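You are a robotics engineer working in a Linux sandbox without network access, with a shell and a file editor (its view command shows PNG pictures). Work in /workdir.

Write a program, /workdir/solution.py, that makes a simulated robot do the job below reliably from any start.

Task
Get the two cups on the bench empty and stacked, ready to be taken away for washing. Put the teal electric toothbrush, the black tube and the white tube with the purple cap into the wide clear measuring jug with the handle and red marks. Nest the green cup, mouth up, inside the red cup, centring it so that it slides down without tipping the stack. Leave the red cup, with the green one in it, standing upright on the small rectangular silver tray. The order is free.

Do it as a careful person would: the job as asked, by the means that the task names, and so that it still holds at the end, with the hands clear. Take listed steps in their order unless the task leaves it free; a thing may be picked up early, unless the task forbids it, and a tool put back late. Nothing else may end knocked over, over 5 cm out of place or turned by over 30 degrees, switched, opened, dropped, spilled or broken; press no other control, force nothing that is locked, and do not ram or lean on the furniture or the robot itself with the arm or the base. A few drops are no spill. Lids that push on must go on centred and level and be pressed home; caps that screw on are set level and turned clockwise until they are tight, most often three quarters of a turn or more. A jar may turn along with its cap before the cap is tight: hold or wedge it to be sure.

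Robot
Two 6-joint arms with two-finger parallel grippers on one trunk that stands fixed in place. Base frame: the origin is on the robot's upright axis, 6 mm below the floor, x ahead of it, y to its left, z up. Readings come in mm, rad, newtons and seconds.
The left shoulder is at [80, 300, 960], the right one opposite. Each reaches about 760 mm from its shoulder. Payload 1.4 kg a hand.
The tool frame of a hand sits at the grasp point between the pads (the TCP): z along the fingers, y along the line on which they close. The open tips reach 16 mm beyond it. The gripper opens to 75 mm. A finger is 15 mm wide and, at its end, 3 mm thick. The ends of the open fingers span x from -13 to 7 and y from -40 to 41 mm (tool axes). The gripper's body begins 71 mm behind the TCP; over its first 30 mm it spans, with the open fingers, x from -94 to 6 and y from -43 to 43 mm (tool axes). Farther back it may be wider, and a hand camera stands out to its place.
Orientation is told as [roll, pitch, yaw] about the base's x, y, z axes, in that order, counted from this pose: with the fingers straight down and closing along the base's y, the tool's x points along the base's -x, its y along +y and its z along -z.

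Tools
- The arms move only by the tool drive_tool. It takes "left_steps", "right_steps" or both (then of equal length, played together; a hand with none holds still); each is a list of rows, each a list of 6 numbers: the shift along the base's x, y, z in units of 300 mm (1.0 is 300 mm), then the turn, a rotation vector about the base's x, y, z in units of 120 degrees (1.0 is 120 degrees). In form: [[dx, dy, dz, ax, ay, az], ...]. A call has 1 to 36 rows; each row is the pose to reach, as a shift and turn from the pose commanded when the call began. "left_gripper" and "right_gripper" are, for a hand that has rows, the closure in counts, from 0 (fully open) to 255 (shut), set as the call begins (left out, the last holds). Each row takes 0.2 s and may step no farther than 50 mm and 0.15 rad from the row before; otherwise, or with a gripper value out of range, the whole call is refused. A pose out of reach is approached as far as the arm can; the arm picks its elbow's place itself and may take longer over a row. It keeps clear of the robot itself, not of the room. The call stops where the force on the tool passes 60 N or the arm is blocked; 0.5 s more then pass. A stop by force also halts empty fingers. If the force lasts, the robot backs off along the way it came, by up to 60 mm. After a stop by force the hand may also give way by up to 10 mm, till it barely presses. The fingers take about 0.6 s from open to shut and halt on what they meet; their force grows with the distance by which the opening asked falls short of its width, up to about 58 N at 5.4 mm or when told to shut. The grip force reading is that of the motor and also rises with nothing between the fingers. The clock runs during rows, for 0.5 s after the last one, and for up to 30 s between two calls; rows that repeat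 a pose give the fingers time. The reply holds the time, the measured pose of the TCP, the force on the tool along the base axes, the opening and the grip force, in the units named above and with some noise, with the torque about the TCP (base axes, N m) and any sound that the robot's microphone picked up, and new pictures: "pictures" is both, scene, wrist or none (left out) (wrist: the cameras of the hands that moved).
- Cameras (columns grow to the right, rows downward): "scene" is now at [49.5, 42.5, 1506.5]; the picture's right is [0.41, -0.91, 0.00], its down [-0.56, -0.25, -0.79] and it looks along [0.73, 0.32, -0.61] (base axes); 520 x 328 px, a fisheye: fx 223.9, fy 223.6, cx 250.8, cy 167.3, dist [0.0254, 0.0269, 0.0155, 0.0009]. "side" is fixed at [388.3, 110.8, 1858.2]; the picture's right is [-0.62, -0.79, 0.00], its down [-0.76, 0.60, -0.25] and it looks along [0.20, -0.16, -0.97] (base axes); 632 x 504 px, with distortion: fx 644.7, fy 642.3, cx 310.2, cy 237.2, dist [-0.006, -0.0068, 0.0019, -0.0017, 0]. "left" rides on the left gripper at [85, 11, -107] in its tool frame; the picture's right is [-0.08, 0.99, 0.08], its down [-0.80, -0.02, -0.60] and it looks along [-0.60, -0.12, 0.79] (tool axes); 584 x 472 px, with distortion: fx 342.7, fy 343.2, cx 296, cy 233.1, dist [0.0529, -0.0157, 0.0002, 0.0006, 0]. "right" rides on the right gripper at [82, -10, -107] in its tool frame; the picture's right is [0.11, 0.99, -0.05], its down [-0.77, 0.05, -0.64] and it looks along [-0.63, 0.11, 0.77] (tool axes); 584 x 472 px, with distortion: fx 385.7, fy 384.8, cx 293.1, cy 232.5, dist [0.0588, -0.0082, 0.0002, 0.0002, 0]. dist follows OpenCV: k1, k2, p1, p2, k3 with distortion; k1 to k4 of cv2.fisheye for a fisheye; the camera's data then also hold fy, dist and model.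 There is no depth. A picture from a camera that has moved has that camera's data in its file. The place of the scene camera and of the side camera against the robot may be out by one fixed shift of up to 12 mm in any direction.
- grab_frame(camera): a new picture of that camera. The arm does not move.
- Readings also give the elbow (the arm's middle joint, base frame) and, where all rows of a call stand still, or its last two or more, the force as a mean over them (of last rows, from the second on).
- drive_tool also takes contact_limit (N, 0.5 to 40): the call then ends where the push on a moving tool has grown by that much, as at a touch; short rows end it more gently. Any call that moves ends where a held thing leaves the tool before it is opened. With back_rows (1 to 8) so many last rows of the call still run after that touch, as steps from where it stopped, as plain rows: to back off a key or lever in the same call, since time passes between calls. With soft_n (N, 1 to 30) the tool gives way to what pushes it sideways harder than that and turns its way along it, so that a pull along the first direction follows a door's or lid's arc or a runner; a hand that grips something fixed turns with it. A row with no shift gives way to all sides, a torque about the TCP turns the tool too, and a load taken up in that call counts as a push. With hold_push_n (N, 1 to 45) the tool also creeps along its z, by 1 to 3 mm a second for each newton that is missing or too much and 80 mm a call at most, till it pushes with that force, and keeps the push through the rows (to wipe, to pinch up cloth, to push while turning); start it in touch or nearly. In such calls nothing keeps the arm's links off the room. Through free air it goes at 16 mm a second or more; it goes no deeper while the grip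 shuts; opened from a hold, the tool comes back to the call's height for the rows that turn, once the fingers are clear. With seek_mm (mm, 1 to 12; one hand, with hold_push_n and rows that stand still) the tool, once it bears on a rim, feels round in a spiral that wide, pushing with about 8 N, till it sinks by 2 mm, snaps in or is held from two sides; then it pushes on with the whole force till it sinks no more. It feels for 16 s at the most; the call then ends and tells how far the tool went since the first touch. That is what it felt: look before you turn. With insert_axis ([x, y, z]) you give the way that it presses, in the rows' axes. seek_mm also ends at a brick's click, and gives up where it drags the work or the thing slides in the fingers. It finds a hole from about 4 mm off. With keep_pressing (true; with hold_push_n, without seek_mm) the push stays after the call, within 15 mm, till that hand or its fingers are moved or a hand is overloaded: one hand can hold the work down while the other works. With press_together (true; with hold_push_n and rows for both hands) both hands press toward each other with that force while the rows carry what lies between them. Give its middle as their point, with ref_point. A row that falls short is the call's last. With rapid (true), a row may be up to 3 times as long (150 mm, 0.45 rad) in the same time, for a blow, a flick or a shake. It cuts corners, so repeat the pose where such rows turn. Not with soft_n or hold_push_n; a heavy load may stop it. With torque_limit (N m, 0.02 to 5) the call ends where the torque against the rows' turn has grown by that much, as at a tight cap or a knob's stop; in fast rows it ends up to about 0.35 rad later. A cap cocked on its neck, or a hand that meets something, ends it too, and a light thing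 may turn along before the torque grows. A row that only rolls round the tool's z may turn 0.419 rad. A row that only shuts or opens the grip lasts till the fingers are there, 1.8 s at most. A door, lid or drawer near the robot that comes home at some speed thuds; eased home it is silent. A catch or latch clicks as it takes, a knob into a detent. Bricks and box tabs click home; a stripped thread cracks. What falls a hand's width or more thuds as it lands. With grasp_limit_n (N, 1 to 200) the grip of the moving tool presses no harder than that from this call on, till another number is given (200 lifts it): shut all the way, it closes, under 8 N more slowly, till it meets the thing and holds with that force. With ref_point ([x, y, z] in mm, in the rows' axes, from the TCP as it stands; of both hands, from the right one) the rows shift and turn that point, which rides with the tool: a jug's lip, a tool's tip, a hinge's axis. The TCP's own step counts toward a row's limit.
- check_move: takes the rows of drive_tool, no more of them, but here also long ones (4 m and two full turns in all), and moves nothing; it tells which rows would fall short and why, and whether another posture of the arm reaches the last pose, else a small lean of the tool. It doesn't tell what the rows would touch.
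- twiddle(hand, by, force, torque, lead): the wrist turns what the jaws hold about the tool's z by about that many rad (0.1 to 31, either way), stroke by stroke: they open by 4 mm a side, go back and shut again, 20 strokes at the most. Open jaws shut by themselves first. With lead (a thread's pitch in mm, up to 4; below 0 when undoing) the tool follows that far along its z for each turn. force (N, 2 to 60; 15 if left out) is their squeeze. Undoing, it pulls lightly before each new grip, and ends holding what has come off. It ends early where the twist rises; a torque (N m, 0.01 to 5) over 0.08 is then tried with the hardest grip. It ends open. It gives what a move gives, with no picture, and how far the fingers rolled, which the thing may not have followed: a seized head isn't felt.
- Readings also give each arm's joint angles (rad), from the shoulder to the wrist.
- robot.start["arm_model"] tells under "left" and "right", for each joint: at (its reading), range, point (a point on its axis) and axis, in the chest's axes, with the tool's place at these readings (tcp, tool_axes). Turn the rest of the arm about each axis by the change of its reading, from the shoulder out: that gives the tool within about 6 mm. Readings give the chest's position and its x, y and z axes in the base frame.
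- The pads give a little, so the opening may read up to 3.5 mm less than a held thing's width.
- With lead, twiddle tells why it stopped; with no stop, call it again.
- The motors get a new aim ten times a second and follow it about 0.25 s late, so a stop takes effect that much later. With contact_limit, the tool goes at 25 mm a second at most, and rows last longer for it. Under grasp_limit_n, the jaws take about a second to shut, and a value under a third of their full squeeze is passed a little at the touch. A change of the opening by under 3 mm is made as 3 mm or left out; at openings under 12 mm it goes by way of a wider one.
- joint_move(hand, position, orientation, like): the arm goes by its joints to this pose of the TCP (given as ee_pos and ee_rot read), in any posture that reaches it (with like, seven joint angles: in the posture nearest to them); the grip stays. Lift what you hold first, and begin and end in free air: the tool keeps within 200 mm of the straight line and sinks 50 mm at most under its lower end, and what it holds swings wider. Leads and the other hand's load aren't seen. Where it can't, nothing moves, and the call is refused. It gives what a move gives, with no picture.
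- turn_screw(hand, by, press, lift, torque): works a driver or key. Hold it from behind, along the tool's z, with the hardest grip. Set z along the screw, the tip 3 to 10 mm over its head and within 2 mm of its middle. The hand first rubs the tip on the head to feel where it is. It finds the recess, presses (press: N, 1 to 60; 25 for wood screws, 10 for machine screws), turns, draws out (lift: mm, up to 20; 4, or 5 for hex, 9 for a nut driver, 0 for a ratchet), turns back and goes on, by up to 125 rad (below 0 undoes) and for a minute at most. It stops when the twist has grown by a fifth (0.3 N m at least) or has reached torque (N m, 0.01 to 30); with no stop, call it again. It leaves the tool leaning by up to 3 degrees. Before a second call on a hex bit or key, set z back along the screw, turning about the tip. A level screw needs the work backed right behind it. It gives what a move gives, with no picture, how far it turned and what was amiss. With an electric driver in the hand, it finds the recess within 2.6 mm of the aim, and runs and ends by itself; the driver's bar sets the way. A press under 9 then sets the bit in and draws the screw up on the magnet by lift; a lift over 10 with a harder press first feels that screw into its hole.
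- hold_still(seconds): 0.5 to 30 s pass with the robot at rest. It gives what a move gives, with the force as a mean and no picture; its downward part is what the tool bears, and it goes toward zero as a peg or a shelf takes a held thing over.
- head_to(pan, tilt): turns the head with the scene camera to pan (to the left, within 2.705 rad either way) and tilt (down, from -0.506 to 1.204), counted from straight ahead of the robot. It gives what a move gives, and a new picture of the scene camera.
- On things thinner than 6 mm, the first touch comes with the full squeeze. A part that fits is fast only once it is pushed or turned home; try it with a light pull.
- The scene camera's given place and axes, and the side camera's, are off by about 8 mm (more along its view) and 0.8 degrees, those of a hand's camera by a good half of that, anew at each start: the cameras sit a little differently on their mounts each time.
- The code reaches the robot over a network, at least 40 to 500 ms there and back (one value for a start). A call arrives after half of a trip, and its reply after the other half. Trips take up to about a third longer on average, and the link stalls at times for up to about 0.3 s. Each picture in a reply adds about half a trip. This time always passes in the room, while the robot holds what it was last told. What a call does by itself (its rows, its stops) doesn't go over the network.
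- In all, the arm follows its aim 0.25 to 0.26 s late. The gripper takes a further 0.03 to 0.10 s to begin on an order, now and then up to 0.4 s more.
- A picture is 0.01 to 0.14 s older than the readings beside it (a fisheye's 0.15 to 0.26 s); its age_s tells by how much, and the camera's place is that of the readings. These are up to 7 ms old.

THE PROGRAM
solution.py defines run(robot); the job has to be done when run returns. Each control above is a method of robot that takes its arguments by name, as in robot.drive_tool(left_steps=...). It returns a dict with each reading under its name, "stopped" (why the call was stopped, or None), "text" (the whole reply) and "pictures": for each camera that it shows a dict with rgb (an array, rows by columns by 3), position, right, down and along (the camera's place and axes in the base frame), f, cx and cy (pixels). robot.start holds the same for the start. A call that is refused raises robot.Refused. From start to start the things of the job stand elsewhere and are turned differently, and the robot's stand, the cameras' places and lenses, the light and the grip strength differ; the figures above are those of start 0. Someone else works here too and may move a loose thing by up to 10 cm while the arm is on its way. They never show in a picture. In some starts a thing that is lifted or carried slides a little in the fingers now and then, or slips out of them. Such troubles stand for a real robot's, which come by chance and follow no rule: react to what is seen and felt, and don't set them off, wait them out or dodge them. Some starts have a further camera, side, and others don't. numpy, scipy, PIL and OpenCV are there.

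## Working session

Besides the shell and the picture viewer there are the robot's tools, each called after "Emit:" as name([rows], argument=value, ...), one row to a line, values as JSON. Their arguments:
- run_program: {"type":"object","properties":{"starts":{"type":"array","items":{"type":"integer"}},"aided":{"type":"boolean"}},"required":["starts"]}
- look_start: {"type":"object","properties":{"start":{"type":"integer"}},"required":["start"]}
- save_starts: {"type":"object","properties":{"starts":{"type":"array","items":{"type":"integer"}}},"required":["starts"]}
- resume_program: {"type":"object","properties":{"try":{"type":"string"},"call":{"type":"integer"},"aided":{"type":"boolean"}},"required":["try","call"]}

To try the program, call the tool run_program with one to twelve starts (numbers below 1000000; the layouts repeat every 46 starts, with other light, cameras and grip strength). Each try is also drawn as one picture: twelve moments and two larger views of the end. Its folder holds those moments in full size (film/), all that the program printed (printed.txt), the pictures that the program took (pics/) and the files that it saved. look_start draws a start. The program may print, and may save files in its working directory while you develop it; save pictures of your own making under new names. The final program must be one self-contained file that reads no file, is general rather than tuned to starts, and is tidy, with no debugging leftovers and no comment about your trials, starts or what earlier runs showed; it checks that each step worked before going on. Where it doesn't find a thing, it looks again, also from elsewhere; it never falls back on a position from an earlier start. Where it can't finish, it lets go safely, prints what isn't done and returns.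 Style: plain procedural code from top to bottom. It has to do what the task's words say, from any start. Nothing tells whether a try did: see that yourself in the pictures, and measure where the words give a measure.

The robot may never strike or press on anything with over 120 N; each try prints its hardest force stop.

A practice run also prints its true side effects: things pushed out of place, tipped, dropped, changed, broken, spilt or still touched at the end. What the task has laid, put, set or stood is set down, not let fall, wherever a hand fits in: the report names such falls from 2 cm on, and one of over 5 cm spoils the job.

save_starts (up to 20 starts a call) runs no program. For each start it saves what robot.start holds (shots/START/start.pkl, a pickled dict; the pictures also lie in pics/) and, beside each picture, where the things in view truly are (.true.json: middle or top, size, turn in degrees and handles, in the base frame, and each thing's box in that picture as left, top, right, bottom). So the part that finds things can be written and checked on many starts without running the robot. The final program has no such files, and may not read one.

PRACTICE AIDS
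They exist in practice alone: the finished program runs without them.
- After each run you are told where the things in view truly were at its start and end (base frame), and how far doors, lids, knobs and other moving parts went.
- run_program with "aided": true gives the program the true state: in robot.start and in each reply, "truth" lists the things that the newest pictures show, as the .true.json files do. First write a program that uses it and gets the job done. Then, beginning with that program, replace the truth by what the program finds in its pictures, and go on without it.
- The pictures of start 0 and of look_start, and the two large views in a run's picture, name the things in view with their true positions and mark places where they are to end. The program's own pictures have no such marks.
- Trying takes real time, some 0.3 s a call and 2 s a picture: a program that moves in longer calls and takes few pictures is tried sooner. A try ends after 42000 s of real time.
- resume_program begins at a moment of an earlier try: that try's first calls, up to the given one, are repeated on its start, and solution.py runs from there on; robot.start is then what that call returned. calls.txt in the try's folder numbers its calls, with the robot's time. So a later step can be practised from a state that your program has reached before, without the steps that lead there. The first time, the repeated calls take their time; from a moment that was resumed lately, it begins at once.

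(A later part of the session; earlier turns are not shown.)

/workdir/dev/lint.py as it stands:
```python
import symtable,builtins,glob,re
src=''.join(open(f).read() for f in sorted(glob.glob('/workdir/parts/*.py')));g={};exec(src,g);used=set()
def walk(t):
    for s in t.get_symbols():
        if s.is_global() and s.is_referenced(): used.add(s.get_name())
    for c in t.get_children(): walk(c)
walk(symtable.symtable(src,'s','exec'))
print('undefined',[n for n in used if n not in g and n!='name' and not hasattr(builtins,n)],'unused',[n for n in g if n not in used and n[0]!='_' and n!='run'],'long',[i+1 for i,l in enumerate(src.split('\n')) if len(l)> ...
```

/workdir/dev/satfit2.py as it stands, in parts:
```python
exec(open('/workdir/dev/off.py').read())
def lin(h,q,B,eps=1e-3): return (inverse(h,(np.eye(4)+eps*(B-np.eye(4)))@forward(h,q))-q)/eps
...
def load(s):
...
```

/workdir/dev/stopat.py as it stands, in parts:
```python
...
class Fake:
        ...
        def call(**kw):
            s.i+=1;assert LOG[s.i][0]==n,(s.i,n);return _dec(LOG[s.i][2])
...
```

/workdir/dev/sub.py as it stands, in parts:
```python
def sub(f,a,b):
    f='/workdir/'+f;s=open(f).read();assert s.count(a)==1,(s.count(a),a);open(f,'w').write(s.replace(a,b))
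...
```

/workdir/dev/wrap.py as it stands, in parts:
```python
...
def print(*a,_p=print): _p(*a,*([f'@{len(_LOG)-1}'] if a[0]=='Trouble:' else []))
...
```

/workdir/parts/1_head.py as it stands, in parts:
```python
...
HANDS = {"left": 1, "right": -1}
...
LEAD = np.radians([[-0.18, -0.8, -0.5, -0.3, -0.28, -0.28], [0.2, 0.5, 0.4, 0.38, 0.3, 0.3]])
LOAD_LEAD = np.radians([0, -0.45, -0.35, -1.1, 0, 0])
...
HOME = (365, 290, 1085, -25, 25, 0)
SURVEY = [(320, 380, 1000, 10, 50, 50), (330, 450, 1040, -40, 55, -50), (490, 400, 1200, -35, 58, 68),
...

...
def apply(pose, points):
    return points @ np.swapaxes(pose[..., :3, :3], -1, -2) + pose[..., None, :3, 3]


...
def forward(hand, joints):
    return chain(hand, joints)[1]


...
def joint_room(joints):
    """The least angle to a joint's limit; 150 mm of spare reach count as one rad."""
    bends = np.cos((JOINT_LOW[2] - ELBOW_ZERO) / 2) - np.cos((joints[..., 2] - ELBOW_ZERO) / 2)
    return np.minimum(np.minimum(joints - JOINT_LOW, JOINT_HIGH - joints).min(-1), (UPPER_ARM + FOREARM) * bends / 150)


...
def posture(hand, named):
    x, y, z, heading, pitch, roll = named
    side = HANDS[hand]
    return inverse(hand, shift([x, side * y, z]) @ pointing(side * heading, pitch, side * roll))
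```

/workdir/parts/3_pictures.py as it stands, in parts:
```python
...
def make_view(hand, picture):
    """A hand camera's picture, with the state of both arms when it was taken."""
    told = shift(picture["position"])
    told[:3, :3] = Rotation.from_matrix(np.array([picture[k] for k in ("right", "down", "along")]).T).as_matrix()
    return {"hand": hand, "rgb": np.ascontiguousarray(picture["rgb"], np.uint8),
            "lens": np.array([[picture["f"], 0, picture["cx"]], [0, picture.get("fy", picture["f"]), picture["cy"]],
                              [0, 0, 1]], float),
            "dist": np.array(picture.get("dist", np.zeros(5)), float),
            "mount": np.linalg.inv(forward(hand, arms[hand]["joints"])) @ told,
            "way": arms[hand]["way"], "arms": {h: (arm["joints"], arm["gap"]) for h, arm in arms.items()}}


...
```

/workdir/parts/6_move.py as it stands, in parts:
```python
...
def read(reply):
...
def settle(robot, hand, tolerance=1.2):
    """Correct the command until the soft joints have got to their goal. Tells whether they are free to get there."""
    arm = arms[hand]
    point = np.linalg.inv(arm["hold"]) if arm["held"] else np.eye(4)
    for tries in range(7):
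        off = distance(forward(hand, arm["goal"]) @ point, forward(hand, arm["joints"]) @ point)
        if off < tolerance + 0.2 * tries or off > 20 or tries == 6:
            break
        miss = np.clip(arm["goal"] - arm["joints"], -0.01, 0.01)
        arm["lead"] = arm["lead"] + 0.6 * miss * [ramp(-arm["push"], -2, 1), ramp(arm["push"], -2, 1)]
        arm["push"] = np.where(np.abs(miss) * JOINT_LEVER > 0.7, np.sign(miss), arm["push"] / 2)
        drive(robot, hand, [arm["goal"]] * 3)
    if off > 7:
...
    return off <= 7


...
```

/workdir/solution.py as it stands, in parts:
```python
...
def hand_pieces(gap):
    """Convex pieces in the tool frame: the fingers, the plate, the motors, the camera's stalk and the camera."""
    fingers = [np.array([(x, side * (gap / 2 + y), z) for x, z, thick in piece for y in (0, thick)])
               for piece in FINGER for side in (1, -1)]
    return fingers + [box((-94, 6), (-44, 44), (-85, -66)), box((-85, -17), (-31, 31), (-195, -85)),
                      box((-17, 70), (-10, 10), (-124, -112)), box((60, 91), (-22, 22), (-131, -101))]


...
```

```bash
cd /workdir && cat parts/7_*; cat dev/build.sh; cat dev/sub.py
```

```text
# ---------------------------------------------------------------- keeping track of the things

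def snap(robot, hand):
    return make_view(hand, robot.grab_frame(camera=hand)["pictures"][hand])


def look(robot, hands=HANDS):
    return [situate(develop(snap(robot, hand))) for hand in hands]


def upright(name, pose):
    """The upright pose with the same middle."""
    foot = on_axis(pose, height(name) / 2) - height(name) / 2 * UP
    return shift(foot) @ turn("z", np.arctan2(pose[1, 0], pose[0, 0]))


def fit_resting(name, starts, views, slide):
    """Fit a thing that is not held. It is taken to stand upright unless leaning fits clearly better."""
    rise = green_rise(views) if name == GREEN and RED not in unsure else None
    if rise is not None:
        return poses[RED] @ shift((FLOOR[RED] + rise) * UP), 1.0
    pose, score = best_fit(name, starts, views, resting_freedom(name, slide, 0 if name in CLEAR else slide))
    if score and name not in CLEAR and tilt(pose) < 15:
        plumb, plumb_score = best_fit(name, [upright(name, pose), upright(name, starts[0])], views,
                                      resting_freedom(name, slide))
        if plumb_score > 0.85 * score:
            pose, score = plumb, plumb_score
    return pose, score * (1.4 if score and container_at(name, pose) == JUG else 1)  # the jug's wall dims the colours


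def locate(name, views, area):
    """Seek a thing all over an area: standing or, unless it is plainly found so, leaning or lying."""
    z = room["bench"] + (5 if name in (BRUSH, BLACK) else 0)
    starts = search(name, views, standing(name, z), area) + ([poses[name]] if name in poses else [])
    pose, score = fit_resting(name, starts, views, 6)
    for attitudes in [leaning(z + 8)] * (name in CONTENTS) + [lying(name)] * (name not in CLEAR):
        if score < SURE[name] + 0.15:
            starts = [start @ turn("z", spin) for start in search(name, views, attitudes, area, 3)
                      for spin in ((0, 1, 2) if name in TUBES else (0,))]
            pose, score = max((pose, score), fit_resting(name, starts, views, 8), key=lambda result: result[1])
    if score > SURE[name]:
        if name in poses and distance(pose, poses[name]) > 10:
            unsure.update(other for other in loose() if other in poses and container_at(other, poses[other]) == name)
        poses[name] = pose
        unsure.discard(name)
        if name == JUG:
            poses[HANDLE] = find_handle(views)


def survey(robot):
    """Calibrate the arms from a round of pictures by each, and find the bench and the things in them."""
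    views = []
    for hand, arm in arms.items():
        own = []
        for named in SURVEY:
            swing(robot, hand, [posture(hand, named)])
            own.append(snap(robot, hand))
        swing(robot, hand, [posture(hand, HOME)])
        arm["gains"] = white_balance(own)
        views += [develop(view) for view in own]
        arm["camera_offset"] = find_camera_offset(own)
        arm["mount"] = camera_mount(own[0])
    if calibrate(views) < LEAST_MEETING:
        raise Trouble("the arms can't be calibrated")
    views = [situate(view) for view in views]
    starts = [start for z in BENCH_HEIGHTS for start in search(RED, views[::2], standing(RED, z), SEARCH_AREA, 1)]
    pose, score = best_fit(RED, starts, views, resting_freedom(RED, 10, rise=10))
    if score < SURE[RED]:
        raise Trouble(f"the {RED} can't be found")
    room["bench"] = pose[2, 3]
    for name in THINGS:
        locate(name, views, SEARCH_AREA)
    room["feet"] = np.concatenate([apply(poses[name], ring(name, 0, 8))[:, :2] for name in others(HANDLE)])
    room["front"] = room["feet"][:, 0].min()


def watch(robot, hand, name, pose, coming=(), eyes=()):
    """Bring one arm to view after view of a thing at this pose, out of the way of the other arm's coming postures."""
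    corners = [arms[OTHER[hand]]["joints"], *coming]
    other_joints = np.concatenate([np.linspace(a, b, 6) for a, b in zip(corners, corners[1:] + corners[-1:])])
    routes = (route(hand, joints) for joints in viewpoints(hand, name, pose, other_joints, eyes))
    for postures in itertools.islice((postures for postures in routes if postures is not None), 2):
        swing(robot, hand, postures)
        yield look(robot, [hand])[0]


def look_round(robot, name):
    """Views of the place where a thing was last seen, from several sides, by the hands that are free."""
    views = []
    for hand in HANDS:
        if not arms[hand]["held"] and name in poses:
            views += watch(robot, hand, name, poses[name], eyes=[view["pose"][:3, 3] for view in views])
    return views


def look_everywhere(robot):
    """Views of the whole bench by the hands that are free, from higher up each time."""
    views = []
    for hand, named in itertools.product(HANDS, SURVEY):
        joints = posture(hand, np.add(named, np.array([-8, 0, 12, 0, -2, 0]) * min(troubles.total() + 1, 5)))
        postures = None if arms[hand]["held"] or joint_room(joints) < 0.03 else route(hand, joints)
        if postures is not None:
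            swing(robot, hand, postures)
            views += look(robot, [hand])
    return views


def surroundings(name):
    return np.repeat(poses[name][:2, 3], 2) + [-160, 160, -160, 160]


def find_again(robot, name):
    """Look for a thing round where it was, and then everywhere."""
    views = []
    if name in poses:
        views = look(robot) + look_round(robot, name)
        check_things(views)
        area = surroundings(name)
        for other in THINGS:
            if other in unsure:
                locate(other, views, area)
    if name in unsure:
        locate(name, views + look_everywhere(robot), SEARCH_AREA)
    if name in unsure:
        troubles[name] += 2
        raise Trouble(f"the {name} can't be found")


def shown_length(name, views):
    """How much of a thing's outline these views show."""
    found = [measure_outline(name, poses[name], view, cover(view, name), 0) for view in views]
    return sum(one[4] for one in found if one)


def loose():
    """The things that are neither held nor given up."""
    return [name for name in THINGS if troubles[name] < PATIENCE and all(arm["held"] != name for arm in arms.values())]


def check_things(views, wanted=()):
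    """Mark the things that are not where they were. The wanted ones must show, and their poses are refitted."""
    for name in loose():
        if name not in unsure and (name in wanted or shown_length(name, views) > 300):
            pose, score = fit_resting(name, [poses[name]], views, 2.5)
            if name in wanted and name in CLEAR:  # chance edges can make it seem to be still there
                starts = search(name, views, standing(name, room["bench"]), surroundings(name))
                rival, rival_score = fit_resting(name, starts, views, 6)
                if rival_score > score + 0.04:
                    pose, score = rival, rival_score
            moved = distance(pose, poses[name]) > (18 if name == JUG else 12)
            if moved or score < SURE[name] * (1 if name in wanted else 0.85):
                unsure.add(name)
            elif name in wanted:
                if name == JUG:
                    poses[HANDLE] = pose @ np.linalg.inv(poses[JUG]) @ poses[HANDLE]
                poses[name] = pose


def confirm(views, wanted=()):
    check_things(views, wanted)
    missing = [name for name in loose() if name in unsure]
    if missing:
        raise Trouble("not seen where expected: " + ", ".join(missing))


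# ---------------------------------------------------------------- the job

def arrive(robot, hand, tools, name, pose):
    """Bring a hand to the first of these tool poses, and take pictures of a thing at this pose with both hands."""
    postures = joints_for(hand, np.array(tools))
    eye = (tools[0] @ arms[hand]["mount"])[:3, 3]
    watched = watch(robot, OTHER[hand], name, pose, [*postures, postures[0]], [eye])
    before = next(watched, None)
    if before is None:
        raise Trouble(f"the {OTHER[hand]} arm finds no place to watch from")
    confirm([before])
    travel(robot, hand, postures[0])
    return look(robot) + list(watched)


def pick_up(robot, name, plan):
    """Take hold of a thing and lift it clear."""
    hand, hold, width = plan["hand"], plan["hold"], plan["width"]
    arm = arms[hand]
    planned = poses[name] @ hold
    set_fingers(robot, hand, opening(width, GRASP_SPARE))
    tools = [standoff(name, planned), planned, lifted(hand, name, poses[name]) @ hold]
    confirm(arrive(robot, hand, tools, name, poses[name]), [name])
    glide(robot, hand, standoff(name, poses[name] @ hold, 0.55))
    settle(robot, hand, 2)
    confirm(look(robot), [name])
    glide(robot, hand, poses[name] @ hold, 10)
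    if not settle(robot, hand):
        unsure.add(name)
        raise Trouble(f"the {hand} hand can't get at the {name}")
    set_fingers(robot, hand, 0, GRIP_FORCE[name])
    if not max(width - 25, EMPTY_GAP) < arm["gap"] < width + 15:
        unsure.add(name)
        raise Trouble(f"the fingers missed the {name}")
    arm.update(held=name, hold=np.linalg.inv(poses[name]) @ tool_now(hand), stop=plan["stop"], lead=LEAD + LOAD_LEAD,
               taken=tool_now(hand), raised=lifted(hand, name, poses[name]) @ hold)
    glide(robot, hand, arm["raised"])
    settle(robot, hand, 5)
    check_hold(hand, look(robot), 0.05)


def check_hold(hand, views, margin):
    """Refit how the held thing sits in the hand, if that betters the score by the margin. Tells whether it does."""
    arm = arms[hand]
    name, tool = arm["held"], tool_now(hand)
    old_score = fit(name, poses[name], views, np.zeros((1, 6)))[1]
    slips = [(0, 0)] if old_score > SURE[name] + 0.2 else itertools.product((0, -0.12, 0.12, -0.25, 0.25), (0, 10))
    starts = [shift(-sunk * UP) @ tool @ turn("y", angle) @ np.linalg.inv(arm["hold"]) for angle, sunk in slips]
    pose, score = best_fit(name, starts, views, held_freedom(poses[name], tool))
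    hold = np.linalg.inv(pose) @ tool
    if score < max(SURE[name], old_score + margin) or on_axis(hold, 14)[2] > height(name) + 3:
        return False
    poses[name], arm["hold"] = pose, hold
    return True


def let_go(robot, hand):
    unload(hand)
    draw_back(robot, hand)


def put_back(robot, hand):
    """Return the held thing to where it was taken from."""
    arm = arms[hand]
    travel(robot, hand, joints_for(hand, arm["raised"]))
    settle(robot, hand)
    glide(robot, hand, arm["taken"], 8)
    unsure.add(arm["held"])
    let_go(robot, hand)


def choose_target(robot, hand):
    """Where to let go of the held thing: at its planned stop or its place, or else at any free spot."""
    arm = arms[hand]
    name = arm["held"]
    for targets in (arm["stop"], goals(name), stops_at(name, shift(free_spots(name)))):
        if targets and len(targets[0]):
            cost, target = best_place(name, hand, arm["hold"], arm["gap"], *targets)
            if np.isfinite(cost):
                return target
    put_back(robot, hand)
    raise Trouble(f"the {name} can't be set down as it is held")


def lower(robot, hand, target):
    """Line the held thing up over its target, and lower it there in stages, checking that it goes in."""
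    arm = arms[hand]
    name = arm["held"]
    hover, seat = lifted(hand, name, target), container_at(name, target)
    travel(robot, hand, joints_for(hand, hover @ arm["hold"]))
    for pose, tolerance in ((shift(-8 * UP) @ hover, 1.2), (nudged(hover, step_between(hover, target) * 0.4), 2),
                            (shift(6 * UP) @ target, 2)):
        for _ in range(2):
            glide(robot, hand, pose @ arm["hold"])
            free = settle(robot, hand, tolerance)
            views = look(robot)
            slid = check_hold(hand, views, 0.1)
            check_things(views)
            if not free or distance(poses[name], pose) > 15 or seat in unsure:
                glide(robot, hand, lifted(hand, name, poses[name]) @ arm["hold"] if container_at(name, poses[name])
                      else hover @ arm["hold"])
                raise Trouble(f"the {name} doesn't go in")
            if not slid:
                break
    glide(robot, hand, shift((0 if name in FALLS and seat else -2) * UP) @ target @ arm["hold"], 5)


def ease_in(robot, hand, target):
    """Loosen the fingers so that the green cup slides home. Where it sticks, take it again and twist it a little."""
    arm = arms[hand]
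    width = arm["gap"]
    for _ in range(4):
        set_fingers(robot, hand, opening(width, RELEASE_SPARE))
        rise = green_rise(look(robot))
        if rise is not None and rise < SEATED[GREEN]:
            break
        glide(robot, hand, shift(3 * UP) @ target @ arm["hold"])
        settle(robot, hand)
        set_fingers(robot, hand, 0, GRIP_FORCE[GREEN])
        if arm["gap"] > width + 2:  # the fingers have caught the red rim too
            target = shift(3 * UP) @ target
            continue
        twisted = target @ turn("z", np.radians([-15, 15]))
        twisted = twisted[joint_room(joints_for(hand, twisted @ arm["hold"])).argmax()]
        for pose in (shift(20 * UP) @ target, shift(20 * UP) @ twisted, twisted):
            settle(robot, hand, 2)
            glide(robot, hand, pose @ arm["hold"], 8)
        target = twisted


def put_down(robot, hand):
    """Carry the held thing over its place, look at both anew, set it down and check that it stays."""
    arm = arms[hand]
    name = arm["held"]
    planned = choose_target(robot, hand)
    seat, hover = container_at(name, planned), lifted(hand, name, planned)
    views = arrive(robot, hand, [hover @ arm["hold"], planned @ arm["hold"]], name, shift(-50 * UP) @ hover)
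    check_hold(hand, views, -0.02)
    confirm(views, [seat] + [other for other in CONTENTS if seat == JUG and is_done(other)])
    target = choose_target(robot, hand)
    if distance(planned, target) < 60:
        lower(robot, hand, target)
        if seat == RED:
            ease_in(robot, hand, target)
        let_go(robot, hand)
        check_things(look(robot), [name, RED] if seat == RED else [name])


def attempt(name, step, *arguments):
    """Try a step, and count a failure against the named thing."""
    try:
        step(*arguments)
    except Trouble as trouble:
        troubles[name] += 1
        print("Trouble:", trouble)


def can_be_done(name):
    """Whether a thing and its seat are still in play; the cups have to be empty, and the red one in place first."""
    if name in CUPS and any(other in poses and container_at(other, poses[other]) == name for other in SEATS):
        return False
    return max(troubles[name], troubles[SEATS[name]]) < PATIENCE and (name != GREEN or is_done(RED))


def next_step(robot):
    """Do the next step of the job. Tells whether there was one."""
    for hand, arm in arms.items():
        if not arm["held"] and arm["gap"] < FULL_GAP - 3:
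            attempt(hand, draw_back, robot, hand)
    for name in loose():
        if name in unsure:
            attempt(name, find_again, robot, name)
            return True
    for hand, arm in arms.items():
        if arm["held"]:
            attempt(arm["held"], put_down if can_be_done(arm["held"]) else put_back, robot, hand)
            return troubles[arm["held"]] < 2 * PATIENCE
    for name in SEATS:
        if can_be_done(name) and not is_done(name):
            plan = plan_move(name)
            if np.isfinite(plan["cost"]):
                troubles[name] += 0.5  # so that nothing is carried to and fro for ever
                attempt(name, pick_up, robot, name, plan)
                return True
    return False


def inspect(robot):
    """Look at the jug and the cups from several sides, and mark what isn't where it should be."""
    for group in ((JUG, *CONTENTS), (RED, GREEN, TRAY)):
        check_things(look_round(robot, group[0]), group)


def begin(robot):
    """Lift both hands well above the bench, and survey it."""
    for named, hand in itertools.product((RAISED, HOME), HANDS):
        swing(robot, hand, [posture(hand, named)])
    survey(robot)


def go_home(robot):
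    """Take both hands clear of the things. Each gets two turns, since one may be in the other's way."""
    for hand in (*HANDS, *HANDS):
        postures = route(hand, posture(hand, HOME))
        if postures is not None:
            swing(robot, hand, postures)


def run(robot):
    for record in (poses, troubles, room):
        record.clear()
    unsure.update(THINGS)
    for hand in HANDS:
        arms[hand] = {"way": np.zeros(6), "push": np.zeros(6), "lead": LEAD, "held": None}
        set_errors(hand, np.zeros(len(ERROR_SPREAD)))
    read(robot.start)
    for hand, arm in arms.items():
        arm.update(goal=arm["joints"], aim=forward(hand, arm["joints"]))

    while "bench" not in room and troubles["bench"] < 3:
        attempt("bench", begin, robot)
    if "bench" in room:
        while next_step(robot):
            while next_step(robot):
                pass
            attempt("bench", inspect, robot)
        attempt("bench", go_home, robot)

    undone = [f"the {name} in the {seat}" for name, seat in SEATS.items() if name in unsure or not is_done(name)]
    print("Not done: " + ", ".join(undone) if undone else "Done.")
#!/bin/bash
# build.sh [final | "python config: _DROP={WHITE:(15,250)};_ONLY=CONTENTS"]
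cd /workdir; cat parts/*.py > solution.py; [ "$1" = final ] || sed "s/^#CONFIG/$1/" dev/wrap.py >> solution.py; python3 -c "exec(open('solution.py').read())" && wc -l solution.py
python3 dev/lint.py
def sub(f,a,b):
    f='/workdir/'+f;s=open(f).read();assert s.count(a)==1,(s.count(a),a);open(f,'w').write(s.replace(a,b))
import re
def repl(f,name,new):
    f='/workdir/'+f;s=open(f).read()
    m=re.search(r'^def '+name+r'\(.*?(?=^def |^# ---|^[A-Z]+ =|\Z)',s,re.S|re.M);new=new.strip('\n');open(f,'w').write(s[:m.start()]+(new+'\n\n\n' if new else '')+s[m.end():])
```

```bash
cd /workdir && cat > /tmp/e.py <<'E'
import sys; sys.path.insert(0,'/workdir/dev')
from sub import *
sub('parts/1_head.py','''SURVEY = [(320, 380, 1000, 10, 50, 50), (330, 450, 1040, -40, 55, -50), (490, 400, 1200, -35, 58, 68), HOME,
          (430, 100, 1160, -80, 57, -85), (330, 20, 1000, -30, 55, -85), (310, 60, 1010, 25, 52, 0),
          (350, 80, 1050, 5, 22, 10), (390, 70, 1110, -15, 37, 85)]''','''SURVEY = [(320, 380, 1000, 10, 50, 50), (330, 450, 1040, -40, 55, -50), (490, 400, 1200, -35, 58, 68),
          (582, 370, 1137, -22, 45, 61), HOME, (430, 100, 1160, -80, 57, -85), (330, 20, 1000, -30, 55, -85),
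          (310, 60, 1010, 25, 52, 0), (350, 80, 1050, 5, 22, 10), (390, 70, 1110, -15, 37, 85)]''')
sub('parts/6_move.py','''    point, lead = np.linalg.inv(arm["hold"]) if arm["held"] else np.eye(4), arm["lead"]
''','''    point = np.linalg.inv(arm["hold"]) if arm["held"] else np.eye(4)
''')
sub('parts/6_move.py','''        arm["lead"] = lead
''','''        arm["lead"] = LEAD + LOAD_LEAD * bool(arm["held"])
''')
E
python3 /tmp/e.py; dev/build.sh; python3 - <<'E'
exec(open('/workdir/solution.py').read())
for h in HANDS:
    for s in SURVEY:
        j=posture(h,s); print(h,np.degrees(j).round(1),round(float(joint_room(j)),3))
# lowest point of hand along the survey swings
for a,b in zip(SURVEY,SURVEY[1:]):
    L=np.linspace(posture('left',a),posture('left',b),20)
    P=apply(forward('left',L),np.concatenate(hand_pieces(75)))
    P=P.reshape(-1,3); m=P[:,0]>400
    print(a,b,P[m,2].min().round() if m.any() else None)
E
cat dev/wrap.py; cat dev/tr.py; cat dev/moves.py
```

```text
1715 solution.py
undefined [] unused ['build_edges'] long []
left [ 10.  -39.5 140.4  29.1  -0.   50. ] 0.449
left [51.7 11.7 88.9 81.9 55.  43. ] 0.106
left [ 25.5  12.3  57.   72.4  47.6 111.2] 0.115
left [10.  33.3 35.3 71.2 22.  84.8] 0.042
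left [ 0.6 -0.8 81.5 76.5 10.5 23.5] 0.201
left [ -8.3  27.8  45.7  80.6  52.8 -26.3] 0.114
left [-44.9 -16.2 136.5   5.7 -12.1 -93.7] 0.42
left [-61.3   9.9  93.7  71.7 -51.8 -83.9] 0.284
left [-40.5  16.1  69.6  78.5 -15.5 -33.4] 0.165
left [-47.7   8.2  75.6  63.9 -19.   57.8] 0.42
right [-10.  -39.5 140.4  29.1   0.  -50. ] 0.449
right [-51.7  11.7  88.9  81.9 -55.  -43. ] 0.106
right [ -25.5   12.3   57.    72.4  -47.6 -111.2] 0.115
right [-10.   33.3  35.3  71.2 -22.  -84.8] 0.042
right [ -0.6  -0.8  81.5  76.5 -10.5 -23.5] 0.201
right [  8.3  27.8  45.7  80.6 -52.8  26.3] 0.114
right [ 44.9 -16.2 136.5   5.7  12.1  93.7] 0.42
right [61.3  9.9 93.7 71.7 51.8 83.9] 0.284
right [40.5 16.1 69.6 78.5 15.5 33.4] 0.165
right [ 47.7   8.2  75.6  63.9  19.  -57.8] 0.42
(320, 380, 1000, 10, 50, 50) (330, 450, 1040, -40, 55, -50) None
(330, 450, 1040, -40, 55, -50) (490, 400, 1200, -35, 58, 68) 1047.0
(490, 400, 1200, -35, 58, 68) (582, 370, 1137, -22, 45, 61) 1099.0
(582, 370, 1137, -22, 45, 61) (365, 290, 1085, -25, 25, 0) 1078.0
(365, 290, 1085, -25, 25, 0) (430, 100, 1160, -80, 57, -85) 1072.0
(430, 100, 1160, -80, 57, -85) (330, 20, 1000, -30, 55, -85) 1047.0
(330, 20, 1000, -30, 55, -85) (310, 60, 1010, 25, 52, 0) None
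(310, 60, 1010, 25, 52, 0) (350, 80, 1050, 5, 22, 10) 1116.0
(350, 80, 1050, 5, 22, 10) (390, 70, 1110, -15, 37, 85) 1072.0


# ================================================================ development wrapper
import pickle, time, traceback
np.set_printoptions(precision=1, suppress=True, linewidth=200)
_TN={'electric toothbrush':BRUSH,'face wash tube':BLACK,'hair gel tube':WHITE,'rinse mug':GREEN,'red cup':RED,'measuring jug':JUG,'jewellery tray':TRAY}
_T={};_LOG=[]
def _keep(name,kw,r):
    _LOG.append((name,kw,{**r,'pictures':{c:{**p,'rgb':cv2.imencode('.png',np.asarray(p['rgb']))[1]} for c,p in (r.get('pictures') or {}).items()}}))
    for t in r.get('truth') or []:
        if t['name'] in _TN: _T[_TN[t['name']]]=t
_DROP={};_ONLY=None
#CONFIG
_drop={}
def _inject(rb,kw):
    h='left' if 'left_steps' in kw else 'right';n=arms[h]['held']
    if n not in _drop or h+'_gripper' in kw: return None
    rows=np.array(kw[h+'_steps']);d=np.cumsum(norm(np.diff(np.r_[[[0]*6],rows][:,:3],axis=0)))*300
    if d[-1]<_drop[n]: _drop[n]-=d[-1];return None
    k=int(np.argmax(d>=_drop.pop(n)));r=rb.drive_tool(**{h+'_steps':rows[:k+1].tolist()})
    f=lambda r:[(t['centre'],t['tilt'],round(t['foot_top_z'][0]-room['bench'])) for t in r.get('truth') or [] if _TN.get(t['name'])==n]
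    a=f(r);r=rb.drive_tool(**{h+'_steps':[[0]*6]*10,h+'_gripper':round(255*(1-min(arms[h]['gap']+14,75)/75))})
    print('DROP',n,a,'->',f(r),f'@{len(_LOG)}')
    R=Rotation.from_rotvec(np.radians(rows[:,3:]*120));rest=np.c_[rows[:,:3]-rows[k,:3],np.degrees((R*R[k].inv()).as_rotvec())/120][k:]
    return {**rb.drive_tool(**{h+'_steps':rest.tolist()}),h+'_finger_gap':0}
class _Robot:
    def __init__(s,r): s.r=r;s.start=r.start;s.Refused=r.Refused;_keep('start',{},r.start)
    def __getattr__(s,n):
        def call(**kw):
            r=(_inject(s.r,kw) if n=='drive_tool' and '_REPLAY' not in globals() else None) or getattr(s.r,n)(**kw);_keep(n,kw,r)
            if r.get('stopped') or 'reach' in r['text']: print(len(_LOG)-1,'STOP',r.get('stopped'),[l for l in r['text'].split('\n') if 'reach' in l or 'force' in l])
            return r
        return call
def _err(n,p):
    c=(p@[0,0,height(n)/2,1])[:3];s=f'{n[:5]} {c} tilt {tilt(p):.1f}'
    if n in _T:
        t=_T[n];d=c-t['centre']
        if n==JUG: d[:2]+=14*np.array([np.cos(np.radians(t['yaw'])),np.sin(np.radians(t['yaw']))])
        s+=f" err {d-room.get('_g',0)} ttilt {t['tilt']}"
        if n in TUBES: s+=f" dyaw {(np.degrees(np.arctan2(p[1,0],p[0,0]))-t['yaw']+90)%180-90:.0f}"
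    return s
def _desc(T):
    z=T[:3,2];return f"{T[:3,3]} h{np.degrees(np.arctan2(z[1],z[0])):.0f} p{np.degrees(np.arccos(-z[2])):.0f}"
_depth=[0]
def _trace(fn,after):
    f=globals()[fn]
    def g(*a,**k):
        _depth[0]+=fn in('best_fit','fit_resting')
        try: r=f(*a,**k)
        finally: _depth[0]-=fn in('best_fit','fit_resting')
        s=after(r,*a)
        if s: print(f'{len(_LOG)-1} [{time.process_time():.0f}] {fn}',s)
        return r
    globals()[fn]=g
def _gauge(r,*a):
    if RED in _T and RED in poses and GREEN in poses: room['_g']=np.mean([on_axis(poses[n],height(n)/2)-_T[n]['centre'] for n in CUPS],0)
    return f"bench {room['bench']:.1f} gauge {room.get('_g')}"
_trace('calibrate',lambda r,v:str(r))
_trace('survey',_gauge)
for _f in('best_fit','fit_resting'): _trace(_f,lambda r,n,s,v,*a:not _depth[0] and r[0] is not None and f'{_err(n,r[0])} score {r[1]:.2f} moved {distance(r[0],s[0]):.1f} views {len(v)}')
_trace('plan_move',lambda r,n:f"======== {n} {r['hand']} cost {r['cost']:.1f} width {r['width']:.0f} {_desc(poses[n]@r['hold'])} stop {r['stop'] and r['stop'][0][0][:2,3]}")
_trace('set_fingers',lambda r,rb,h,g,*a:g<74 and f"{h} {g:.0f} -> {arms[h]['gap']} F {_LOG[-1][2][h+'_grip_force']}")
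def _miss(r,rb,h,*a):
    e=step_between(forward(h,arms[h]['goal']),forward(h,arms[h]['joints']))
    return norm(e[3:])>(6 if r is None else 2) and f"{h} miss {e[3:]} {np.degrees(e[:3])} lead {np.degrees(arms[h]['lead']-LEAD).mean(0)} F {_LOG[-1][2].get(h+'_ft_force')}"
for _f in('settle','glide','travel'): _trace(_f,_miss)
_trace('check_hold',lambda r,h,v,m:f"{r} gap {arms[h]['gap']} hold {_desc(arms[h]['hold'])}")
_trace('green_rise',lambda r,v:r is not None and f'{r}')
def print(*a,_p=print): _p(*a,*([f'@{len(_LOG)-1}'] if a[0]=='Trouble:' else []))
_run=run
def run(robot):
    _T.clear();_LOG.clear();room.clear()
    rng=np.random.default_rng(int(abs(sum(robot.start['left_ee_pos']))*10+abs(sum(robot.start['right_ee_pos']))*1e5))
    _drop.update({n:rng.uniform(*a) for n,a in _DROP.items()})
    if _ONLY:
        global can_be_done
        can_be_done=lambda n,_c=can_be_done:n in _ONLY and _c(n)
    import io,contextlib
    with contextlib.redirect_stdout(io.StringIO()) as out:
        try: _run(_Robot(robot))
        except Exception: print('CRASH',traceback.format_exc()[-700:].replace('\n',' | '))
    if '_REPLAY' not in globals():
        pickle.dump(_LOG,open('log.pkl','wb'));open('trace.txt','w').write(out.getvalue())
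        print('\n'.join(l[:700] for l in out.getvalue().split('\n') if l and not l[0].isdigit()))
    else: print(out.getvalue())
"""tr.py RUN lo hi [all]: compact trace"""
import sys,re
lo,hi=int(sys.argv[2]),int(sys.argv[3]);c=0;cur=''
for l in open(f'/workdir/runs/{sys.argv[1]}/trace.txt'):
    m=re.match(r'(\d+) \[',l)
    if m: c=int(m[1])
    if '========' in l: cur=l.split('======== ')[1][:5]
    if not lo<=c<=hi: continue
    if 'fit_resting' in l and len(sys.argv)<5 and cur not in l and float(re.search(r'score (\S+)',l)[1])>.3: continue
    l=re.sub(r' +',' ',l).replace('[ ','[').replace(' ]',']').replace('fit_resting','R').replace('best_fit','H').replace('check_hold','  ').replace(' views ',' v').replace('score ','s').replace('moved ','m')
    print(re.sub(r'(\d\d)\.\d?(?=[] ])',r'\1',re.sub(r' \[\d+\]','',l,count=1)).rstrip()[:200])
"""moves.py RUN [name]: when things moved while not held"""
import pickle,sys,numpy as np
L=pickle.load(open(f'/workdir/runs/{sys.argv[1]}/log.pkl','rb'));last={}
for i,(m,kw,r) in enumerate(L):
    for q in r.get('truth') or []:
        if 'yaw' in q and any(k in q['name'] for k in sys.argv[2:]):
            v=np.r_[q['centre'],q['yaw'],q['tilt']]
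            if abs(v-last.get(q['name'],0)).max()>3: print(i,q['name'],v.astype(int).tolist(),[k for k in kw if 'steps' in k or 'gripper' in k]);last[q['name']]=v
    for l in r['text'].split('\n'):
        if 'heard' in l: print(i,l)
```

```bash
cd /workdir && for s in "29 235 275" "30 420 450" "33 240 275"; do set -- $s; echo "== $1"; python3 dev/tr.py 030_start$1 $2 $3; python3 dev/moves.py 030_start$1 rinse | tail -14; done
```

```text
== 29
235 H red c [490 291 884] tilt 0.5 err [-2.3 -1.4 2.3] ttilt 1 s0.60 m1.4 v2
235    False gap 6.7 hold [-32 -12 87] h-67 p48
237 set_fingers left 16 -> 15 F 0.0
241 R red c [493 291 877] tilt 0.0 err [-0.9 -1.2 1.1] ttilt 0 s0.66 m1.0 v2
241 plan_move ======== green cup left cost 18 width 4 [498 163 913] h-4 p40 stop None
242 set_fingers left 26 -> 26 F 0.1
249 R green [503 132 869] tilt 0.0 err [0. 1. 1.4] ttilt 0 s0.47 m1.6 v3
252 R green [503 132 868] tilt 0.0 err [-0.5 1. 1.] ttilt 0 s0.45 m0.7 v2
255 set_fingers left 0 -> 4.3 F 32.4
257 STOP stopped in row 3 (left hand): the held thing left the tool; the commanded pose is now the measured one ['left_ft_force: [0.4, -0.7, 0.5]', 'left_mean force: [0.64, -0.37, -2.64]', 'left_grip_
Trouble: the green cup slipped out of the fingers @257
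258 set_fingers left 9 -> 9.9 F 0.0
271 R green [495 186 869] tilt 0.0 err [0.6 0.5 1.6] ttilt 0 s0.46 m2.0 v6
271 plan_move ======== green cup left cost 18 width 4 [485 155 914] h-4 p40 stop None
272 set_fingers left 26 -> 26 F 0.1
0 rinse mug [504, 133, 870, 105, 0] []
256 rinse mug [498, 132, 892, 101, 1] ['left_steps']
257 rinse mug [495, 188, 870, 112, 0] ['left_steps']
286 rinse mug [492, 188, 870, 118, 1] ['left_steps', 'left_gripper']
287 rinse mug [491, 188, 897, 118, 1] ['left_steps']
292 rinse mug [492, 281, 987, 107, 1] ['left_steps']
293 rinse mug [489, 291, 987, 106, 1] ['left_steps']
300 rinse mug [488, 288, 978, 103, 1] ['left_steps']
304 rinse mug [491, 290, 951, 103, 1] ['left_steps']
308 rinse mug [493, 290, 900, 103, 1] ['left_steps']
317 rinse mug [499, 288, 900, 103, 3] ['left_steps']
318 rinse mug [497, 288, 879, 114, 0] ['left_steps', 'left_gripper']
== 30
421 H green [721 116 968] tilt 2.3 err [-5.2 2.6 8.9] ttilt 0 s0.43 m2.4 v2
421    False gap 8.4 hold [-11 -28 84] h-21 p67
424 H green [719 116 940] tilt 1.3 err [-3.5 1.5 6.3] ttilt 0 s0.42 m1.1 v2
424    False gap 8.4 hold [-11 -28 84] h-21 p67
427 H green [720 115 889] tilt 2.7 err [1.2 0.6 6.] ttilt 0 s0.43 m3.7 v2
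427    False gap 8.4 hold [-11 -28 84] h-21 p67
429 set_fingers left 17 -> 17 F 0.0
432 glide left miss [5.7 -2.1 11] [-0.5 -2.1 -0.2] lead [-0. -0.9 -0.4 -1.9 -0. 0.1] F [-1.9, 0.6, -1.8]
437 set_fingers left 0 -> 2.1 F 34.2
438 STOP stopped in row 8 (left hand): the held thing left the tool; the commanded pose is now the measured one ['left_ft_force: [-0.7, -0.3, -0.7]', 'left_mean force: [-0.06, 0.21, -3.37]', 'left_gri
Trouble: the green cup slipped out of the fingers @438
439 set_fingers left 9 -> 9.9 F 0.0
0 rinse mug [537, -13, 859, 78, 0] []
401 rinse mug [533, -14, 859, 82, 0] ['left_steps', 'left_gripper']
402 rinse mug [531, -12, 874, 81, 1] ['left_steps']
404 rinse mug [532, -14, 879, 81, 0] ['left_steps']
409 rinse mug [687, 64, 984, 72, 1] ['left_steps']
410 rinse mug [723, 113, 971, 70, 3] ['left_steps']
416 rinse mug [724, 116, 967, 71, 1] ['left_steps']
417 rinse mug [722, 116, 955, 71, 1] ['left_steps']
418 rinse mug [723, 116, 960, 71, 1] ['left_steps']
422 rinse mug [722, 116, 938, 71, 0] ['left_steps']
425 rinse mug [718, 116, 887, 71, 0] ['left_steps']
429 rinse mug [724, 114, 868, 70, 0] ['left_steps', 'left_gripper']
437 rinse mug [727, 119, 868, 70, 0] ['left_steps', 'left_gripper']
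438 rinse mug [729, 122, 868, 51, 0] ['left_steps']
== 33
246 R green [540 -68 861] tilt 0.0 err [1.1 0.6 1.6] ttilt 0 s0.49 m1.8 v3
249 R green [540 -68 861] tilt 0.0 err [1.1 0.8 1.7] ttilt 0 s0.46 m0.2 v2
253 set_fingers left 0 -> 5.0 F 34.3
254 glide left miss [-3.1 0.8 -7.8] [0.7 1.1 -0.] lead [0. -0.5 -0.3 -1.1 0. 0.] F [0.1, 0.2, -4.3]
257 H green [542 -65 888] tilt 1.3 err [3.4 1.7 2.8] ttilt 0 s0.42 m2.5 v2
257    False gap 5.0 hold [-30 -12 87] h-52 p45
260 STOP stopped in row 13 (left hand): the held thing left the tool; the commanded pose is now the measured one ['left_ft_force: [-0.5, -0.9, -0.1]', 'left_grip_force: 43.1', 'right_ft_force: [0.1, 0
Trouble: the green cup slipped out of the fingers @260
261 set_fingers left 9 -> 10 F 0.2
273 R green [470 -64 860] tilt 0.0 err [0.4 -1. 0.7] ttilt 0 s0.51 m1.1 v6
273 plan_move ======== green cup left cost 18 width 4 [439 -73 906] h-60 p40 stop None
274 set_fingers left 26 -> 26 F 0.1
0 rinse mug [540, -70, 863, 76, 0] []
253 rinse mug [541, -68, 863, 80, 1] ['left_steps', 'left_gripper']
254 rinse mug [538, -66, 882, 80, 1] ['left_steps']
255 rinse mug [540, -68, 889, 80, 0] ['left_steps']
260 rinse mug [471, -65, 863, 67, 0] ['left_steps']
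291 rinse mug [470, -60, 885, 66, 2] ['left_steps']
292 rinse mug [472, -62, 891, 66, 1] ['left_steps']
298 rinse mug [531, 105, 980, 90, 1] ['left_steps']
305 rinse mug [529, 102, 980, 82, 1] ['left_steps']
306 rinse mug [528, 103, 971, 82, 1] ['left_steps']
311 rinse mug [531, 103, 942, 82, 1] ['left_steps']
314 rinse mug [532, 102, 891, 82, 1] ['left_steps']
324 rinse mug [532, 97, 872, 93, 0] ['left_steps', 'left_gripper']
```

```bash
cd /workdir && cat dev/show.py; python3 dev/show.py 030_start30 430 431; python3 dev/tr.py 030_start30 438 480 all;  python3 dev/moves.py 030_start30 "red cup" | tail -8
```

```text
"""show.py RUN call [call...]: overlays of the fits made at these calls"""
exec(open('/workdir/dev/off.py').read())
F=load_fits(sys.argv[1]);ims=[]
for c in map(int,sys.argv[2:]):
    fs=[f for f in F if f['call']==c];V=enter(fs[-1]);P={f['name']:f['pose'] for f in fs};poses.update(P)
    for v in V[:6]:
        im=turned_up(v,draw(v,P,1.1));b=np.zeros((643,643,3),np.uint8);b[:im.shape[0],:im.shape[1]]=im;cv2.putText(b,f"{v['call']} {v['hand']}",(5,20),0,.7,(0,255,255),2);ims.append(b)
cv2.imwrite('/tmp/a.png',mont(ims,3))
439 set_fingers left 9 -> 9.9 F 0.0
453 R red c [729 120 866] tilt 0.0 err [0.5 0.6 2.4] ttilt 0 s0.55 m11 v6
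453 R tray [724 119 821] tilt 0.0 err [-0.9 2.1 0.7] ttilt 0 s0.62 m3.1 v6
453 green_rise 3.0
453 R green [720 114 869] tilt 0.0 err [-10 -6.2 4.7] ttilt 0 s1.00 m97 v6
463 R black [621 -257 912] tilt 0.0 err [-2.1 0.4 1.5] ttilt 0 dyaw 0 s0.68 m3.2 v4
463 R tooth [665 -221 911] tilt 29 err [3.6 -1.4 -1.3] ttilt 32 s0.44 m5.4 v4
463 R white [677 -246 883] tilt 0.0 err [2.9 -4.8 1.6] ttilt 8 dyaw -2 s0.43 m0.6 v4
463 R jug [638 -234 890] tilt 0.0 err [-0. -0.3 5.1] ttilt 0 s0.45 m4.2 v4
463 R jug [640 -236 886] tilt 0.0 err [1.7 -2.2 1.5] ttilt 0 s0.49 m5.6 v4
473 R red c [730 121 867] tilt 0.0 err [0.9 2.4 3.2] ttilt 0 s0.51 m12 v4
473 R green [720 114 869] tilt 0.0 err [-10 -6.2 4.7] ttilt 0 s0.00 m0.0 v4
473 R black [623 -259 913] tilt 0.0 err [0.4 -2.3 2.3] ttilt 0 dyaw -1 s0.51 m3.8 v4
473 R tooth [663 -221 912] tilt 28 err [1.7 -0.6 -0.5] ttilt 32 s0.34 m1.1 v4
473 R jug [637 -232 886] tilt 0.0 err [-0.8 1.5 0.8] ttilt 0 s0.53 m4.5 v4
473 R tray [725 118 821] tilt 0.0 err [-0.1 0.6 0.9] ttilt 0 s0.61 m4.4 v4
473 R tray [727 117 819] tilt 0.0 err [1.9 -0. -0.9] ttilt 0 s0.62 m13 v4
361 red cup [724, 121, 891, 144, 1] ['left_steps']
362 red cup [724, 120, 886, 145, 2] ['left_steps']
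367 red cup [722, 121, 881, 144, 1] ['left_steps']
375 red cup [723, 119, 875, 144, 2] ['left_steps']
376 red cup [722, 119, 869, 144, 1] ['left_steps']
429 red cup [723, 114, 868, 142, 0] ['left_steps', 'left_gripper']
437 red cup [727, 118, 868, 142, 0] ['left_steps', 'left_gripper']
438 red cup [728, 121, 868, 122, 0] ['left_steps']Traceback (most recent call last):
  File "/workdir/dev/show.py", line 5, in <module>
    fs=[f for f in F if f['call']==c];V=enter(fs[-1]);P={f['name']:f['pose'] for f in fs};poses.update(P)
                                              ~~^^^^
IndexError: list index out of range
```

View /tmp/a.png

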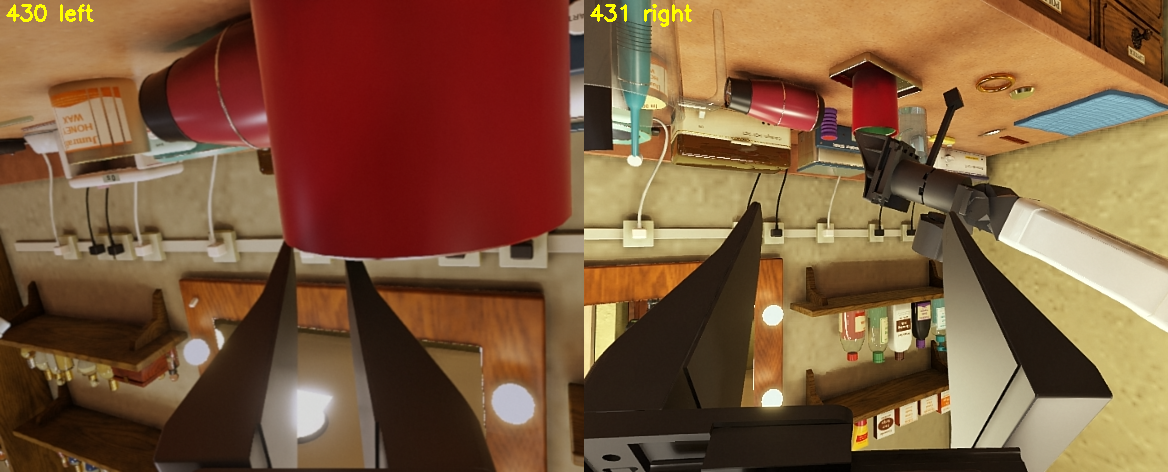

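```bash
cd /workdir && cat > dev/raw.py <<'E'
"""raw.py RUN call...: raw pictures"""
import pickle,sys,numpy as np,cv2
L=pickle.load(open(f'/workdir/runs/{sys.argv[1]}/log.pkl','rb'));ims=[]
for c in map(int,sys.argv[2:]):
    for cam,p in L[c][2]['pictures'].items():
        im=cv2.imdecode(p['rgb'],1)[...,::-1].copy();im=cv2.resize(im,(584,472));cv2.putText(im,f'{c} {cam}',(5,20),0,.7,(0,255,255),2);ims.append(im)
        print(c,cam,np.round(p['position']),np.round(p['along'],2))
n=min(3,len(ims));ims+=[ims[0]*0]*(-len(ims)%n)
cv2.imwrite('/tmp/a.png',np.vstack([np.hstack(ims[i:i+n]) for i in range(0,len(ims),n)]))
E
python3 dev/raw.py 030_start30 430 431
```

```text
430 left [609. 161. 884.] [ 0.77 -0.61  0.19]
431 right [ 180. -187. 1103.] [0.88 0.48 0.04]
```

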